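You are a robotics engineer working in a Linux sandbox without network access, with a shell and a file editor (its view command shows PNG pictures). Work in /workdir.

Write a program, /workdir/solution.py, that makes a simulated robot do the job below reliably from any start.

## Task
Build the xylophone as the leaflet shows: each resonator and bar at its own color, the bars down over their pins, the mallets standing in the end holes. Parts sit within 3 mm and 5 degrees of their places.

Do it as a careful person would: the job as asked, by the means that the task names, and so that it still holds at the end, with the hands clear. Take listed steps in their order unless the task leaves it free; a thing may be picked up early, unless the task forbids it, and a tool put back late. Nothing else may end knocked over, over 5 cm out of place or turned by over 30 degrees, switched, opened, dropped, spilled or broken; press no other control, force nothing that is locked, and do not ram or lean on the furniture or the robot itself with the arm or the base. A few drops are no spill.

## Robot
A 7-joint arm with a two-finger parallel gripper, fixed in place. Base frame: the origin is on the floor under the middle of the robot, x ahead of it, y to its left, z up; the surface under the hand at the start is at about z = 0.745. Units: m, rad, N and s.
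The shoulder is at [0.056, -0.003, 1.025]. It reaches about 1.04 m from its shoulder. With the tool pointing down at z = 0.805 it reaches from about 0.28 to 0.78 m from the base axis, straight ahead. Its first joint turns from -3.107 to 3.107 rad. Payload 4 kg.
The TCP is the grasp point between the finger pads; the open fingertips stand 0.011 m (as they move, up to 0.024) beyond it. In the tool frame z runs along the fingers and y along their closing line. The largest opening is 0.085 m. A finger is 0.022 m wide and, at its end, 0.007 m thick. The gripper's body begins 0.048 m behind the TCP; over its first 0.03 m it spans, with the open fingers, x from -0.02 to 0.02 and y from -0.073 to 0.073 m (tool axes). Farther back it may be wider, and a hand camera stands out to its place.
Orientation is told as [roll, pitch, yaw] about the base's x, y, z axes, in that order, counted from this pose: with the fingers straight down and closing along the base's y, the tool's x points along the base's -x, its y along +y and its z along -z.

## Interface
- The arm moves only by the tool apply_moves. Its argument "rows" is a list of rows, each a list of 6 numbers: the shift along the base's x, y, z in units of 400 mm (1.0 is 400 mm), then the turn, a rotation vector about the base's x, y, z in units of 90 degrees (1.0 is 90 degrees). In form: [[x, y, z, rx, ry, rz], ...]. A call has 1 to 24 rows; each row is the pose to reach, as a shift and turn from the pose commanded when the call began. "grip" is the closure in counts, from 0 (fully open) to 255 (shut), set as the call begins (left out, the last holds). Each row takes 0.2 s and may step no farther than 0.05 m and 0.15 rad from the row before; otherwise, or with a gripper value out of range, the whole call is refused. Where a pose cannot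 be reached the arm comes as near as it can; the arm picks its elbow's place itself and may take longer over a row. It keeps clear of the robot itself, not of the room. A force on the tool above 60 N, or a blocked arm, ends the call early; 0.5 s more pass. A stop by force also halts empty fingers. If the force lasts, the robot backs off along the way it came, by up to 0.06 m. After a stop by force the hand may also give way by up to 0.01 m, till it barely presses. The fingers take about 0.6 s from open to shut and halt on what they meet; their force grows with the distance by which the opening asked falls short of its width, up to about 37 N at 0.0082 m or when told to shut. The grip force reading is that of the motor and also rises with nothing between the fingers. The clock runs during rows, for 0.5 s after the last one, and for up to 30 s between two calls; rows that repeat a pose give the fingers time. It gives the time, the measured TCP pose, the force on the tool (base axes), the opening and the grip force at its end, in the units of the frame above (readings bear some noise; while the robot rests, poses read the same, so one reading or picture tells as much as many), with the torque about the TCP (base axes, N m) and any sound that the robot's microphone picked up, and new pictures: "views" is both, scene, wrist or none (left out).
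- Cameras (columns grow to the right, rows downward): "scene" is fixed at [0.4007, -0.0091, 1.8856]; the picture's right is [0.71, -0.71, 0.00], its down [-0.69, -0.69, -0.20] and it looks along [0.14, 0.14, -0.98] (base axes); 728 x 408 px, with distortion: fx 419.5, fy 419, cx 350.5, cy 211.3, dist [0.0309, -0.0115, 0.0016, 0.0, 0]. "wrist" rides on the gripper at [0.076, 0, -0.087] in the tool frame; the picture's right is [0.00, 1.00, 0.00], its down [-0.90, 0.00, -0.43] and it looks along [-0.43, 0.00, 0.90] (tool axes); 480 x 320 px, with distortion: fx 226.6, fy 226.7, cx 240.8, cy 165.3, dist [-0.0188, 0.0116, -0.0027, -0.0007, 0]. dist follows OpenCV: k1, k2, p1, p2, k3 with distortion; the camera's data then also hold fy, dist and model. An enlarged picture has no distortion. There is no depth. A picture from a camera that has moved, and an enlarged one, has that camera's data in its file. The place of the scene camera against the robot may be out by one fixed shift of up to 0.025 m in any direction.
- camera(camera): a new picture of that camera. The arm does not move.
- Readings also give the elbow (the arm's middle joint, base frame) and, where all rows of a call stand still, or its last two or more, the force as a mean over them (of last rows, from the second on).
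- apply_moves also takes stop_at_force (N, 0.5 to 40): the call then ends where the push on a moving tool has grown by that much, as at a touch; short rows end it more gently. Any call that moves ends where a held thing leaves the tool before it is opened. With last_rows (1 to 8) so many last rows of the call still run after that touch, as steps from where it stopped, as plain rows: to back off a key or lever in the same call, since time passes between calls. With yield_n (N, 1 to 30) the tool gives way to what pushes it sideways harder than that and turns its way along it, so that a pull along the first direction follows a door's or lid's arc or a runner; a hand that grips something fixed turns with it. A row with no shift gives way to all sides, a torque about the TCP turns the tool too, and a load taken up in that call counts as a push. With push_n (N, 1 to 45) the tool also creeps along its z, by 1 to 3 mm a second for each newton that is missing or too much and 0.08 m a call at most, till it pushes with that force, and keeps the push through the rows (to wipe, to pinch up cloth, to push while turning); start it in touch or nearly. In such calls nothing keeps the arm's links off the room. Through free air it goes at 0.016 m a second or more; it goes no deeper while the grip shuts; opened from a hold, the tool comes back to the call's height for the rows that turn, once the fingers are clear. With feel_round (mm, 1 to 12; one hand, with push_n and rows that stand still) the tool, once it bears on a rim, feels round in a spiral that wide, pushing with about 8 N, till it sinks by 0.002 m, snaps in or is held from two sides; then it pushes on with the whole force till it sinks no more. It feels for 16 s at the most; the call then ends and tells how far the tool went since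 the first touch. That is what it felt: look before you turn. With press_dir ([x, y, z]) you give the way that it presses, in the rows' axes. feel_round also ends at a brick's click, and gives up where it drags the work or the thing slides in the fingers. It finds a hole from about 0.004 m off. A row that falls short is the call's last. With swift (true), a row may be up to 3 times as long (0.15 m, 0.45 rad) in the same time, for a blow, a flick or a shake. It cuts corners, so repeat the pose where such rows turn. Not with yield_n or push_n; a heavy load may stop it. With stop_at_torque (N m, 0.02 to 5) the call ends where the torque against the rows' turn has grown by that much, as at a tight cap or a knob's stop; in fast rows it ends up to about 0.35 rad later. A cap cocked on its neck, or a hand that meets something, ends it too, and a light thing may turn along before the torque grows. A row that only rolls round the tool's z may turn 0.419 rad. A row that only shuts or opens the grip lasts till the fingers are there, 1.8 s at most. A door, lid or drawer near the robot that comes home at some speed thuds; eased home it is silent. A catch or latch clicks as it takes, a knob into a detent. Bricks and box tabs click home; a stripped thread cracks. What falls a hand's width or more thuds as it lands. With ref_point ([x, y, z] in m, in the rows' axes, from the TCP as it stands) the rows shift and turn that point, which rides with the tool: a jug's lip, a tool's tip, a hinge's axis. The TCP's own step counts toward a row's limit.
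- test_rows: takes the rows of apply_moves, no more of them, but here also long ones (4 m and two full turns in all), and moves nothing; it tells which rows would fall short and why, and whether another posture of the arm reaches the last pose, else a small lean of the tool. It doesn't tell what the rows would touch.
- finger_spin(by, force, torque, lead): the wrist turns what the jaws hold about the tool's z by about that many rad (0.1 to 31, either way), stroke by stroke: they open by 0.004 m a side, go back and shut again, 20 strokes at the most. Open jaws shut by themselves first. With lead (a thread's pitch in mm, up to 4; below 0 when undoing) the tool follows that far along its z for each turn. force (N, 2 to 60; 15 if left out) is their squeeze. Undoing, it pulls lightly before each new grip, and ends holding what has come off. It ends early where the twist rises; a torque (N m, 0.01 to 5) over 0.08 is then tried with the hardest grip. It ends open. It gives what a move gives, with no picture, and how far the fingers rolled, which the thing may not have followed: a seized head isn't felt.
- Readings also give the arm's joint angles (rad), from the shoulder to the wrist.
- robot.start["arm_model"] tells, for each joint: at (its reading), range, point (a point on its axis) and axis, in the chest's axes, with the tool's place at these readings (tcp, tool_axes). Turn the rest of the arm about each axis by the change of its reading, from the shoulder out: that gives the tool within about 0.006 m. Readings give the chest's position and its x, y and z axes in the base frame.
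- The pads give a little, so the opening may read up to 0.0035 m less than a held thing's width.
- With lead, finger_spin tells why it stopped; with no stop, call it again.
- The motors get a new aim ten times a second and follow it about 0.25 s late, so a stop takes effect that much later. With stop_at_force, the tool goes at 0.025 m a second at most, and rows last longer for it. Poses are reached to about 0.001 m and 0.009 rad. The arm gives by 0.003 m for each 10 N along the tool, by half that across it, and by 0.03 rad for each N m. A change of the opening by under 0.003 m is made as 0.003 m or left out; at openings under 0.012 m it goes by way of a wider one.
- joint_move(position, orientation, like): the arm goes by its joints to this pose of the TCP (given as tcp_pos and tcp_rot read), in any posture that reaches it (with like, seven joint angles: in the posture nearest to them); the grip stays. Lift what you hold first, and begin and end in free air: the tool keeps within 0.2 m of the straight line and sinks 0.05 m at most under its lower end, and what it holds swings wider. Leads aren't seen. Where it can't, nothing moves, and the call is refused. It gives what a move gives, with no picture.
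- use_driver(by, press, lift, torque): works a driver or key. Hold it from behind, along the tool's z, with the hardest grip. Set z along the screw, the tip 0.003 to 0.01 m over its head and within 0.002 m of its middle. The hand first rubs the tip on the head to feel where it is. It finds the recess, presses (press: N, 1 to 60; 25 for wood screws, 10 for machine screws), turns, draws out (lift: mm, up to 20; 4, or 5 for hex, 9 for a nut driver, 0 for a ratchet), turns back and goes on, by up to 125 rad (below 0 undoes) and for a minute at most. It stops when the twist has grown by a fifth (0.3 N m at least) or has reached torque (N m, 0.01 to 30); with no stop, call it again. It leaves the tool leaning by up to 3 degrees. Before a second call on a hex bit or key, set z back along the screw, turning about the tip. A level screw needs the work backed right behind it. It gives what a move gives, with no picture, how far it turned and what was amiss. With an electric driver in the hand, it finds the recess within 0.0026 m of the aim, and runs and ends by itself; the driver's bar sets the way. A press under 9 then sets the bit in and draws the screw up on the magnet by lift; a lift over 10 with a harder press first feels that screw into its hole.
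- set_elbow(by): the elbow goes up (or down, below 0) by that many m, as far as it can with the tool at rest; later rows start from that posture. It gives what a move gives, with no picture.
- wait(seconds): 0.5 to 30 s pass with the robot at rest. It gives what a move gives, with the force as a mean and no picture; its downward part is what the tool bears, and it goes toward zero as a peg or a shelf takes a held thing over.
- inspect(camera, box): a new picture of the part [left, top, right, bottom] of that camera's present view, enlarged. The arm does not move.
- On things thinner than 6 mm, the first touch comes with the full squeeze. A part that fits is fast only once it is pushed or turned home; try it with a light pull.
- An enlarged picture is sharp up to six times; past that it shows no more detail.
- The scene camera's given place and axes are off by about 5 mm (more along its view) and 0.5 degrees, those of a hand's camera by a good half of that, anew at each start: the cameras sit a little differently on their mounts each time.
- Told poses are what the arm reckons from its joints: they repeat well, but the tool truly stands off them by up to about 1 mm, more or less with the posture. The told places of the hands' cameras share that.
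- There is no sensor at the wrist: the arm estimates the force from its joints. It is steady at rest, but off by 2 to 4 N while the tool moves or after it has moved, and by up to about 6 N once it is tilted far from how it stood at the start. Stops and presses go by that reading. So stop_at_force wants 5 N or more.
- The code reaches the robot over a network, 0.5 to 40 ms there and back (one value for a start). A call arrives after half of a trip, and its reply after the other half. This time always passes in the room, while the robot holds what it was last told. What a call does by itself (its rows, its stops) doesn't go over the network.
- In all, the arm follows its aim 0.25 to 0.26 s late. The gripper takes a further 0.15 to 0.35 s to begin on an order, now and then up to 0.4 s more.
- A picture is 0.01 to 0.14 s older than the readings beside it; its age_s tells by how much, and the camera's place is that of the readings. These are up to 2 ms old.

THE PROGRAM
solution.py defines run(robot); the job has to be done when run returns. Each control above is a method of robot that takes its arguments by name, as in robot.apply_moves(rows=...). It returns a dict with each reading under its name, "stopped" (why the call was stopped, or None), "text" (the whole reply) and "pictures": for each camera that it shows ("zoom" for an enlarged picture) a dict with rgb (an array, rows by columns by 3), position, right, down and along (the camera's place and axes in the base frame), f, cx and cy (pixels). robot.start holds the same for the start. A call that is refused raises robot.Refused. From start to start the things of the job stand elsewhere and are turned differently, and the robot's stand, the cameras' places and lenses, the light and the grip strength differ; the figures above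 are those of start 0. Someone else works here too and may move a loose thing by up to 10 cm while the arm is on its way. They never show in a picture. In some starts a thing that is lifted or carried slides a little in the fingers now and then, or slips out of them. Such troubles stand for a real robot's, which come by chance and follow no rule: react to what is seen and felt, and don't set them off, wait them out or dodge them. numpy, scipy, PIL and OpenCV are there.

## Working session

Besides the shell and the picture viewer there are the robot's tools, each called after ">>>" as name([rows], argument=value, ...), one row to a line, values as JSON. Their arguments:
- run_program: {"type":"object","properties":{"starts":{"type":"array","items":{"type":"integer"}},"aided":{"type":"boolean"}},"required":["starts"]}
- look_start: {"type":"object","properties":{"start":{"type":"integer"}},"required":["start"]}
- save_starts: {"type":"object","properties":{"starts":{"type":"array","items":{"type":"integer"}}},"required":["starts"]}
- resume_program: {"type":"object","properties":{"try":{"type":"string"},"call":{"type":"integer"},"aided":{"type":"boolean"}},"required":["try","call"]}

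Start 0 reads:
time_s: 0.0
tcp_pos: [0.3642, 0.0932, 1.1595]
tcp_rot: [0.0, 0.0, 0.0]
contact_force: [0.0, 0.1, -0.2]
ft_torque: [-0.01, -0.01, 0.0]
finger_gap: 0.0852
grip_force: 0.0
joint angles: [-0.915, 0.339, -1.663, 1.457, 0.34, 1.71, 2.435]
elbow: [0.132, -0.1141, 1.424]
chest position: [0.0, 0.0001, 1.0249]
chest axes: [[1.0, 0.0, 0.0], [0.0, 1.0, 0.0], [0.0, 0.0, 1.0]]
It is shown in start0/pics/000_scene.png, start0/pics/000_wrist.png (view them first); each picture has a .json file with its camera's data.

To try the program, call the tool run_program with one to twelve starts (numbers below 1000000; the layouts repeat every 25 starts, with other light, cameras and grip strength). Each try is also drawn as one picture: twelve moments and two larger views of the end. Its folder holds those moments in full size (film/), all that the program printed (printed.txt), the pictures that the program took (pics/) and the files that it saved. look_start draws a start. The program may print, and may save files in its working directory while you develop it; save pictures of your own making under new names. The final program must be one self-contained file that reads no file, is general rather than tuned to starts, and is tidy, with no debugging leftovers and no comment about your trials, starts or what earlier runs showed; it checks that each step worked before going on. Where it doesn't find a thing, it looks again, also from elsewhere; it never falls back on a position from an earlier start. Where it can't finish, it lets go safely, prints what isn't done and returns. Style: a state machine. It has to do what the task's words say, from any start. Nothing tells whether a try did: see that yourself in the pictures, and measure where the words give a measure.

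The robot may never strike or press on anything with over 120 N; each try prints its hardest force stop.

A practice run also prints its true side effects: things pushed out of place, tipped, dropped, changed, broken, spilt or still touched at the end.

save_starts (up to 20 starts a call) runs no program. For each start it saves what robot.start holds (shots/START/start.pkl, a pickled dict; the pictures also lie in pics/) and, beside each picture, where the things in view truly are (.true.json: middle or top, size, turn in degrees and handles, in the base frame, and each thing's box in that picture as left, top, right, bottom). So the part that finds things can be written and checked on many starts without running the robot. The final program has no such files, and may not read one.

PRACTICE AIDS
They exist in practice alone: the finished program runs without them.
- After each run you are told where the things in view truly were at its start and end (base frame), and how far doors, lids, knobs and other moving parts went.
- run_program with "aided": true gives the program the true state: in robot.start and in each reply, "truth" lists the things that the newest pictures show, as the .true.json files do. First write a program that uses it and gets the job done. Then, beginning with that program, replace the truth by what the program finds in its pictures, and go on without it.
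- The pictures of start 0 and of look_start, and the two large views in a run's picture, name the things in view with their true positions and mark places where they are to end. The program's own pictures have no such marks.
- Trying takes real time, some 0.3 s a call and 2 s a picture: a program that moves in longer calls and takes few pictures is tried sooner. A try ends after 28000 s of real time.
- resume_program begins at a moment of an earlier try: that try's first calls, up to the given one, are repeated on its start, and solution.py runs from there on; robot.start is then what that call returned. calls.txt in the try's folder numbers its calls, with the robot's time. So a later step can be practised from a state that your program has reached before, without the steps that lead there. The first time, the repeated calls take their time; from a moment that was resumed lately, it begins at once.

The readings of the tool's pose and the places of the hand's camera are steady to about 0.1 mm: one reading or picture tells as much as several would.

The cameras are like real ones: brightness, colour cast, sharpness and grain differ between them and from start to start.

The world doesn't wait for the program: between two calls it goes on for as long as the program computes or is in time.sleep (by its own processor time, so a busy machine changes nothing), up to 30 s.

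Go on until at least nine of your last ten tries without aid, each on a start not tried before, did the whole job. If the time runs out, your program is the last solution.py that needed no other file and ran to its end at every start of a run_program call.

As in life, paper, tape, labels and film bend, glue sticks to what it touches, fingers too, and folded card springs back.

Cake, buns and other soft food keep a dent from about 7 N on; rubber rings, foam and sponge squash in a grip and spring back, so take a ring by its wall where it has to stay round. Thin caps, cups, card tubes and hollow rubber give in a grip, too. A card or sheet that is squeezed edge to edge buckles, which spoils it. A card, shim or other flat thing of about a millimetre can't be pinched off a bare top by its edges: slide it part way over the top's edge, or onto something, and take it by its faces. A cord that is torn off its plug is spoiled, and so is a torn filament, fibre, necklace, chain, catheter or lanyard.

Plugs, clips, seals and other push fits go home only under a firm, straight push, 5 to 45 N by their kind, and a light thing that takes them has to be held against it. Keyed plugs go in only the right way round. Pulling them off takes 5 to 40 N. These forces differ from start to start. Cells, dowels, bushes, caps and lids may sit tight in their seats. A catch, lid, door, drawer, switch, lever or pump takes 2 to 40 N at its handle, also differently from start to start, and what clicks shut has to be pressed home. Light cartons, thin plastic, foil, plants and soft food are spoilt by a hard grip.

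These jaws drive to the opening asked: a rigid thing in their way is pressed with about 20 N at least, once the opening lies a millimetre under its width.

```bash
cd /workdir; ls -laR . | head -50; cat start0/pics/*.json; nproc; free -g; python3 -c "import cv2, scipy, numpy; print(cv2.__version__, scipy.__version__, numpy.__version__)"
```

```text
.:
total 16
drwxr-xr-x  4 agent agent 4096 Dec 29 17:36 .
drwxr-xr-x 22 root  root  4096 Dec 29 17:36 ..
drwxr-xr-x  2 agent agent 4096 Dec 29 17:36 pics
drwxr-xr-x  3 agent agent 4096 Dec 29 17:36 start0

./pics:
total 8
drwxr-xr-x 2 agent agent 4096 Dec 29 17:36 .
drwxr-xr-x 4 agent agent 4096 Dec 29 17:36 ..

./start0:
total 12
drwxr-xr-x 3 agent agent 4096 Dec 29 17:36 .
drwxr-xr-x 4 agent agent 4096 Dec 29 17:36 ..
drwxr-xr-x 2 agent agent 4096 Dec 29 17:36 pics

./start0/pics:
total 688
drwxr-xr-x 2 agent agent   4096 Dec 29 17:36 .
drwxr-xr-x 3 agent agent   4096 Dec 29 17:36 ..
-rw-r--r-- 1 agent agent    273 Jan  1  1970 000_scene.json
-rw-r--r-- 1 agent agent 426532 Jan  1  1970 000_scene.png
-rw-r--r-- 1 agent agent    274 Jan  1  1970 000_wrist.json
-rw-r--r-- 1 agent agent 256178 Jan  1  1970 000_wrist.png
{"position": [0.4007, -0.0091, 1.8856], "right": [0.7082, -0.706, 0.0], "down": [-0.6911, -0.6932, -0.2046], "along": [0.1445, 0.1449, -0.9788], "f": 419.5, "cx": 350.5, "cy": 211.3, "fy": 419.0, "dist": [0.0309, -0.0115, 0.0016, 0.0, 0], "model": "radial", "age_s": 0.129}{"position": [0.2884, 0.0923, 1.2465], "right": [-0.0005, 1.0, 0.0004], "down": [0.9036, 0.0002, 0.4285], "along": [0.4285, 0.0005, -0.9036], "f": 226.6, "cx": 240.8, "cy": 165.3, "fy": 226.7, "dist": [-0.0188, 0.0116, -0.0027, -0.0007, 0], "model": "radial", "age_s": 0.05}2
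               total        used        free      shared  buff/cache   available
Mem:               3           0           3           0           0           3
Swap:              0           0           0
4.12.0 1.16.1 2.3.5
```

View /workdir/start0/pics/000_scene.png

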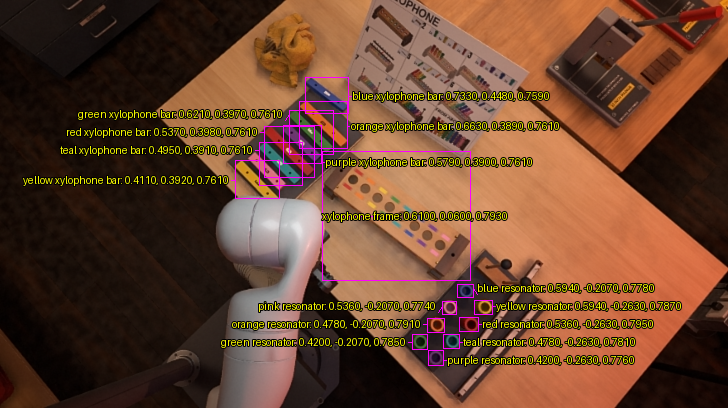

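View /workdir/start0/pics/000_wrist.png

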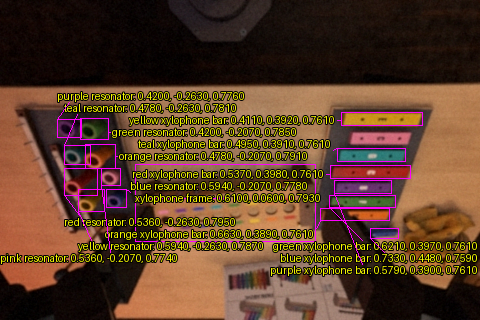

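>>> save_starts(starts=[0,1,2,3,4,5,6,7,8,9,10,11,12])

```text
shots/0: start.pkl, pics/000_scene.true.json, pics/000_wrist.true.json
shots/1: start.pkl, pics/000_scene.true.json, pics/000_wrist.true.json
shots/2: start.pkl, pics/000_scene.true.json, pics/000_wrist.true.json
shots/3: start.pkl, pics/000_scene.true.json, pics/000_wrist.true.json
shots/4: start.pkl, pics/000_scene.true.json, pics/000_wrist.true.json
shots/5: start.pkl, pics/000_scene.true.json, pics/000_wrist.true.json
shots/6: start.pkl, pics/000_scene.true.json, pics/000_wrist.true.json
shots/7: start.pkl, pics/000_scene.true.json, pics/000_wrist.true.json
shots/8: start.pkl, pics/000_scene.true.json, pics/000_wrist.true.json
shots/9: start.pkl, pics/000_scene.true.json, pics/000_wrist.true.json
shots/10: start.pkl, pics/000_scene.true.json, pics/000_wrist.true.json
shots/11: start.pkl, pics/000_scene.true.json, pics/000_wrist.true.json
shots/12: start.pkl, pics/000_scene.true.json, pics/000_wrist.true.json
```

>>> save_starts(starts=[13,14,15,16,17,18,19,20,21,22,23,24])

```text
shots/13: start.pkl, pics/000_scene.true.json, pics/000_wrist.true.json
shots/14: start.pkl, pics/000_scene.true.json, pics/000_wrist.true.json
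shots/15: start.pkl, pics/000_scene.true.json, pics/000_wrist.true.json
shots/16: start.pkl, pics/000_scene.true.json, pics/000_wrist.true.json
shots/17: start.pkl, pics/000_scene.true.json, pics/000_wrist.true.json
shots/18: start.pkl, pics/000_scene.true.json, pics/000_wrist.true.json
shots/19: start.pkl, pics/000_scene.true.json, pics/000_wrist.true.json
shots/20: start.pkl, pics/000_scene.true.json, pics/000_wrist.true.json
shots/21: start.pkl, pics/000_scene.true.json, pics/000_wrist.true.json
shots/22: start.pkl, pics/000_scene.true.json, pics/000_wrist.true.json
shots/23: start.pkl, pics/000_scene.true.json, pics/000_wrist.true.json
shots/24: start.pkl, pics/000_scene.true.json, pics/000_wrist.true.json
```

```bash
cd /workdir; ls -R shots/0; cat shots/0/pics/000_scene.true.json; echo; cat shots/0/pics/000_wrist.true.json; python3 -c "
import pickle
d=pickle.load(open('shots/0/start.pkl','rb'))
for k,v in d.items():
    if k=='pictures':
        for c,p in v.items():
            print(c,{kk:(vv if kk!='rgb' else vv.shape) for kk,vv in p.items()})
    else: print(k,v)
"
```

```text
shots/0:
pics
start.pkl

shots/0/pics:
000_scene.json
000_scene.png
000_scene.true.json
000_wrist.json
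000_wrist.png
000_wrist.true.json
{"time_s": 0.0, "things": [{"name": "xylophone frame", "centre": [0.61, 0.06, 0.793], "size": [0.39, 0.132, 0.097], "yaw": -83.0, "tilt": 0, "foot_top_z": [0.745, 0.842], "box": [322, 151, 470, 280]}, {"name": "red resonator", "centre": [0.536, -0.263, 0.795], "size": [0.033, 0.031, 0.08], "yaw": -90.0, "tilt": 0, "foot_top_z": [0.755, 0.835], "box": [459, 317, 478, 331]}, {"name": "red xylophone bar", "centre": [0.537, 0.398, 0.761], "size": [0.026, 0.18, 0.013], "yaw": -1.0, "tilt": 0, "foot_top_z": [0.755, 0.768], "box": [264, 126, 314, 177]}, {"name": "orange resonator", "centre": [0.478, -0.207, 0.791], "size": [0.033, 0.031, 0.071], "yaw": -90.0, "tilt": 0, "foot_top_z": [0.755, 0.826], "box": [427, 318, 444, 332]}, {"name": "orange xylophone bar", "centre": [0.663, 0.389, 0.761], "size": [0.026, 0.17, 0.013], "yaw": -1.0, "tilt": 0, "foot_top_z": [0.755, 0.768], "box": [299, 101, 347, 148]}, {"name": "yellow resonator", "centre": [0.594, -0.263, 0.787], "size": [0.033, 0.031, 0.063], "yaw": -90.0, "tilt": 0, "foot_top_z": [0.755, 0.818], "box": [474, 300, 492, 314]}, {"name": "yellow xylophone bar", "centre": [0.411, 0.392, 0.761], "size": [0.026, 0.16, 0.013], "yaw": -1.0, "tilt": 0, "foot_top_z": [0.755, 0.768], "box": [235, 160, 279, 198]}, {"name": "green resonator", "centre": [0.42, -0.207, 0.785], "size": [0.033, 0.031, 0.059], "yaw": -90.0, "tilt": 0, "foot_top_z": [0.755, 0.814], "box": [412, 334, 427, 349]}, {"name": "green xylophone bar", "centre": [0.621, 0.397, 0.761], "size": [0.026, 0.156, 0.013], "yaw": -1.0, "tilt": 0, "foot_top_z": [0.755, 0.768], "box": [289, 110, 333, 154]}, {"name": "teal resonator", "centre": [0.478, -0.263, 0.781], "size": [0.033, 0.031, 0.053], "yaw": -90.0, "tilt": 0, "foot_top_z": [0.755,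 0.808], "box": [443, 334, 459, 348]}, {"name": "teal xylophone bar", "centre": [0.495, 0.391, 0.761], "size": [0.026, 0.147, 0.013], "yaw": -1.0, "tilt": 0, "foot_top_z": [0.755, 0.768], "box": [259, 142, 302, 185]}, {"name": "blue resonator", "centre": [0.594, -0.207, 0.778], "size": [0.033, 0.031, 0.047], "yaw": -90.0, "tilt": 0, "foot_top_z": [0.755, 0.802], "box": [457, 284, 473, 297]}, {"name": "blue xylophone bar", "centre": [0.733, 0.448, 0.759], "size": [0.026, 0.139, 0.013], "yaw": -172.0, "tilt": 21, "foot_top_z": [0.745, 0.773], "box": [305, 77, 348, 113]}, {"name": "purple resonator", "centre": [0.42, -0.263, 0.776], "size": [0.033, 0.031, 0.041], "yaw": -90.0, "tilt": 0, "foot_top_z": [0.755, 0.796], "box": [428, 350, 443, 365]}, {"name": "purple xylophone bar", "centre": [0.579, 0.39, 0.761], "size": [0.026, 0.131, 0.013], "yaw": -1.0, "tilt": 0, "foot_top_z": [0.755, 0.768], "box": [283, 125, 321, 163]}, {"name": "pink resonator", "centre": [0.536, -0.207, 0.774], "size": [0.033, 0.031, 0.039], "yaw": -90.0, "tilt": 0, "foot_top_z": [0.755, 0.794], "box": [442, 301, 456, 314]}]}
{"time_s": 0.0, "things": [{"name": "xylophone frame", "centre": [0.61, 0.06, 0.793], "size": [0.39, 0.132, 0.097], "yaw": -83.0, "tilt": 0, "foot_top_z": [0.745, 0.842], "box": [135, 164, 315, 241]}, {"name": "red resonator", "centre": [0.536, -0.263, 0.795], "size": [0.033, 0.031, 0.08], "yaw": -90.0, "tilt": 0, "foot_top_z": [0.755, 0.835], "box": [64, 168, 97, 195]}, {"name": "red xylophone bar", "centre": [0.537, 0.398, 0.761], "size": [0.026, 0.18, 0.013], "yaw": -1.0, "tilt": 0, "foot_top_z": [0.755, 0.768], "box": [330, 165, 410, 178]}, {"name": "orange resonator", "centre": [0.478, -0.207, 0.791], "size": [0.033, 0.031, 0.071], "yaw": -90.0, "tilt": 0, "foot_top_z": [0.755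, 0.826], "box": [85, 144, 115, 168]}, {"name": "orange xylophone bar", "centre": [0.663, 0.389, 0.761], "size": [0.026, 0.17, 0.013], "yaw": -1.0, "tilt": 0, "foot_top_z": [0.755, 0.768], "box": [320, 208, 389, 220]}, {"name": "yellow resonator", "centre": [0.594, -0.263, 0.787], "size": [0.033, 0.031, 0.063], "yaw": -90.0, "tilt": 0, "foot_top_z": [0.755, 0.818], "box": [78, 189, 104, 211]}, {"name": "yellow xylophone bar", "centre": [0.411, 0.392, 0.761], "size": [0.026, 0.16, 0.013], "yaw": -1.0, "tilt": 0, "foot_top_z": [0.755, 0.768], "box": [341, 112, 422, 125]}, {"name": "green resonator", "centre": [0.42, -0.207, 0.785], "size": [0.033, 0.031, 0.059], "yaw": -90.0, "tilt": 0, "foot_top_z": [0.755, 0.814], "box": [80, 118, 108, 139]}, {"name": "green xylophone bar", "centre": [0.621, 0.397, 0.761], "size": [0.026, 0.156, 0.013], "yaw": -1.0, "tilt": 0, "foot_top_z": [0.755, 0.768], "box": [329, 195, 395, 207]}, {"name": "teal resonator", "centre": [0.478, -0.263, 0.781], "size": [0.033, 0.031, 0.053], "yaw": -90.0, "tilt": 0, "foot_top_z": [0.755, 0.808], "box": [64, 145, 90, 164]}, {"name": "teal xylophone bar", "centre": [0.495, 0.391, 0.761], "size": [0.026, 0.147, 0.013], "yaw": -1.0, "tilt": 0, "foot_top_z": [0.755, 0.768], "box": [337, 148, 405, 161]}, {"name": "blue resonator", "centre": [0.594, -0.207, 0.778], "size": [0.033, 0.031, 0.047], "yaw": -90.0, "tilt": 0, "foot_top_z": [0.755, 0.802], "box": [106, 189, 126, 207]}, {"name": "blue xylophone bar", "centre": [0.733, 0.448, 0.759], "size": [0.026, 0.139, 0.013], "yaw": -172.0, "tilt": 21, "foot_top_z": [0.745, 0.773], "box": [370, 228, 398, 238]}, {"name": "purple resonator", "centre": [0.42, -0.263, 0.776], "size": [0.033, 0.031, 0.041], "yaw": -90.0, "tilt": 0, "foot_top_z": [0.755, 0.796], "box":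 [57, 119, 81, 137]}, {"name": "purple xylophone bar", "centre": [0.579, 0.39, 0.761], "size": [0.026, 0.131, 0.013], "yaw": -1.0, "tilt": 0, "foot_top_z": [0.755, 0.768], "box": [334, 180, 391, 193]}, {"name": "pink resonator", "centre": [0.536, -0.207, 0.774], "size": [0.033, 0.031, 0.039], "yaw": -90.0, "tilt": 0, "foot_top_z": [0.755, 0.794], "box": [101, 168, 120, 185]}]}stopped None
text time_s: 0.0
tcp_pos: [0.3642, 0.0932, 1.1595]
tcp_rot: [0.0, 0.0, 0.0]
contact_force: [0.0, 0.1, -0.2]
ft_torque: [-0.01, -0.01, 0.0]
finger_gap: 0.0852
grip_force: 0.0
joint angles: [-0.915, 0.339, -1.663, 1.457, 0.34, 1.71, 2.435]
elbow: [0.132, -0.1141, 1.424]
chest position: [0.0, 0.0001, 1.0249]
chest axes: [[1.0, 0.0, 0.0], [0.0, 1.0, 0.0], [0.0, 0.0, 1.0]]
time_s 0.0
tcp_pos [0.3642, 0.0932, 1.1595]
tcp_rot [0.0, 0.0, 0.0]
contact_force [0.0, 0.1, -0.2]
ft_torque [-0.01, -0.01, 0.0]
finger_gap 0.0852
grip_force 0.0
joint angles [-0.915, 0.339, -1.663, 1.457, 0.34, 1.71, 2.435]
elbow [0.132, -0.1141, 1.424]
chest position [0.0, 0.0001, 1.0249]
chest axes [[1.0, 0.0, 0.0], [0.0, 1.0, 0.0], [0.0, 0.0, 1.0]]
scene {'position': array([ 0.4007, -0.0091,  1.8856]), 'right': array([ 0.7082, -0.706 ,  0.    ]), 'down': array([-0.6911, -0.6932, -0.2046]), 'along': array([ 0.1445,  0.1449, -0.9788]), 'f': 419.5, 'cx': 350.5, 'cy': 211.3, 'fy': 419.0, 'dist': array([ 0.0309, -0.0115,  0.0016,  0.    ,  0.    ]), 'model': 'radial', 'age_s': 0.129, 'rgb': (408, 728, 3)}
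wrist {'position': array([0.2884, 0.0923, 1.2465]), 'right': array([-5.e-04,  1.e+00,  4.e-04]), 'down': array([9.036e-01, 2.000e-04, 4.285e-01]), 'along': array([ 4.285e-01,  5.000e-04, -9.036e-01]), 'f': 226.6, 'cx': 240.8, 'cy': 165.3, 'fy': 226.7, 'dist': array([-0.0188,  0.0116, -0.0027, -0.0007,  0.    ]), 'model': 'radial', 'age_s': 0.05, 'rgb': (320, 480, 3)}
arm_model {'at': [-0.91385, 0.33877, -1.66365, 1.45718, 0.34034, 1.70955, 2.43508], 'range': [[-3.05433, 3.05433], [-2.19911, 2.19911], [-3.05433, 3.05433], [0.03491, 2.53073], [-3.05433, 3.05433], [-2.04204, 2.04204], [-3.05433, 3.05433]], 'point': [[0.06, 0.0, -0.1284], [0.0557, -0.0033, 0.0], [0.0934, -0.0625, 0.1984], [0.132, -0.1135, 0.399], [0.2849, 0.0249, 0.4297], [0.3646, 0.0931, 0.4443], [0.3643, 0.0932, 0.2768]], 'axis': [[0.0, 0.0, 1.0], [0.7919, 0.6107, 0.0], [-0.203, 0.2632, -0.9432], [-0.6469, 0.6871, 0.3309], [-0.7534, -0.6431, -0.1375], [-0.6493, 0.7606, 0.0003], [0.0009, 0.0003, 1.0]], 'slides': [False, False, False, False, False, False, False], 'tcp': [0.3642, 0.0932, 0.1348], 'tool_axes': [[-1.0, -0.0001, 0.0009], [-0.0001, 1.0, -0.0003], [-0.0009, -0.0003, -1.0]]}
```

```bash
cd /workdir; python3 -c "
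import pickle,cv2,numpy as np
ims=[]
for s in range(25):
    d=pickle.load(open(f'shots/{s}/start.pkl','rb'))
    im=d['pictures']['scene']['rgb'][:,:,::-1].copy()
    cv2.putText(im,str(s),(10,30),0,1,(255,255,255),2)
    ims.append(im)
    print(s,d['tcp_pos'],d['tcp_rot'],d['pictures']['scene']['position'],d['pictures']['scene']['f'],d['pictures']['wrist']['f'],d['chest position'])
for k in range(0,24,6):
    cv2.imwrite(f'pics/m{k}.png',np.vstack([np.hstack(ims[k+i:k+i+2]) for i in (0,2,4)]))
cv2.imwrite('pics/s0.png',cv2.resize(ims[0],None,fx=2.5,fy=2.5,interpolation=cv2.INTER_CUBIC))
"
```

```text
0 [0.3642, 0.0932, 1.1595] [0.0, 0.0, 0.0] [ 0.4007 -0.0091  1.8856] 419.5 226.6 [0.0, 0.0001, 1.0249]
1 [0.4596, -0.0194, 1.1] [0.0, -0.002, 0.002] [0.0448 0.1017 2.1356] 557.1 226.6 [-0.0, 0.0001, 1.0248]
2 [0.3469, 0.3019, 1.0656] [0.0, 0.0, 0.0] [ 0.3151 -0.2254  1.8317] 363.9 226.6 [0.0001, 0.0002, 1.0248]
3 [0.4334, 0.1539, 1.0632] [0.002, 0.0, -0.002] [0.1186 0.1016 2.1778] 557.1 226.6 [0.0001, -0.0, 1.0249]
4 [0.4058, -0.2159, 1.148] [0.0, 0.002, -0.002] [0.252  0.1861 1.8262] 391.4 226.6 [-0.0, -0.0, 1.0249]
5 [0.4519, 0.0836, 1.1254] [0.0, 0.0, 0.001] [ 0.1015 -0.1047  2.1531] 557.1 226.6 [-0.0, -0.0001, 1.0248]
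6 [0.2119, 0.3104, 1.1114] [-0.001, -0.002, 0.002] [0.2858 0.3293 1.796 ] 346.0 226.6 [-0.0, -0.0001, 1.0249]
7 [0.4263, 0.1726, 1.0691] [0.0, 0.0, 0.0] [0.0308 0.1086 2.1607] 557.1 226.6 [-0.0, -0.0001, 1.0247]
8 [0.4238, -0.1788, 1.0754] [0.0, 0.0, 0.0] [0.2764 0.2421 1.795 ] 402.9 226.6 [-0.0001, -0.0, 1.0246]
9 [0.384, 0.3192, 1.1415] [0.0, 0.0, 0.0] [ 0.2529 -0.3628  1.8044] 402.8 226.6 [0.0001, -0.0001, 1.0249]
10 [0.3742, 0.0385, 1.1454] [0.004, 0.002, 0.0] [ 0.3738 -0.0039  1.8354] 420.2 226.6 [-0.0002, -0.0001, 1.0247]
11 [0.4564, -0.0544, 1.0552] [0.0, 0.0, -0.002] [0.2686 0.1512 1.8637] 443.5 226.6 [0.0, -0.0001, 1.0248]
12 [0.1491, -0.3943, 1.0532] [0.0, 0.0, 0.0] [-0.0613 -0.1621  2.1647] 557.1 226.6 [0.0001, 0.0, 1.0249]
13 [0.3753, 0.0291, 1.1315] [0.0, 0.0, -0.002] [ 0.3403 -0.0593  1.857 ] 518.1 226.6 [0.0001, -0.0, 1.0248]
14 [0.3666, 0.0865, 1.1388] [0.002, -0.002, -0.001] [ 0.1945 -0.3085  1.7808] 445.1 226.6 [-0.0001, -0.0001, 1.0248]
15 [0.4546, -0.0695, 1.0647] [0.007, 0.0, -0.007] [-0.5064 -0.3835  1.4134] 488.8 226.6 [-0.0, -0.0002, 1.025]
16 [0.4583, 0.2393, 1.0907] [0.0, 0.0, 0.0] [ 0.1711 -0.2245  1.7965] 449.0 226.6 [-0.0001, 0.0, 1.0247]
17 [0.3636, 0.0975, 1.1536] [0.0, 0.0, 0.0] [0.327  0.1361 1.8294] 368.6 226.6 [0.0001, 0.0, 1.0247]
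18 [0.4227, 0.0349, 1.0845] [0.002, -0.002, 0.0] [ 0.2599 -0.0104  1.8324] 422.8 226.6 [-0.0001, 0.0001, 1.0249]
19 [0.375, 0.0257, 1.1502] [-0.002, -0.002, 0.0] [0.3782 0.3265 1.7928] 333.9 226.6 [0.0001, 0.0001, 1.0247]
20 [0.3948, 0.2354, 1.1486] [0.0, -0.002, 0.0] [0.2189 0.2803 2.1672] 509.0 226.6 [-0.0, 0.0, 1.0248]
21 [0.2914, -0.2376, 1.1453] [0.0, 0.0, -0.002] [ 0.3328 -0.2515  1.8333] 376.9 226.6 [-0.0001, 0.0001, 1.0248]
22 [0.2975, 0.3001, 1.1262] [0.0, 0.0, -0.002] [ 0.071  -0.1453  2.1372] 557.1 226.6 [-0.0, -0.0, 1.0248]
23 [0.3285, 0.3529, 1.0786] [0.002, 0.002, 0.0] [0.2441 0.2086 1.7823] 525.5 226.6 [-0.0, -0.0001, 1.0247]
24 [0.3758, -0.0076, 1.1399] [0.0, 0.0, 0.0] [ 0.0745 -0.3019  2.1326] 540.7 226.6 [-0.0, -0.0, 1.0249]
```

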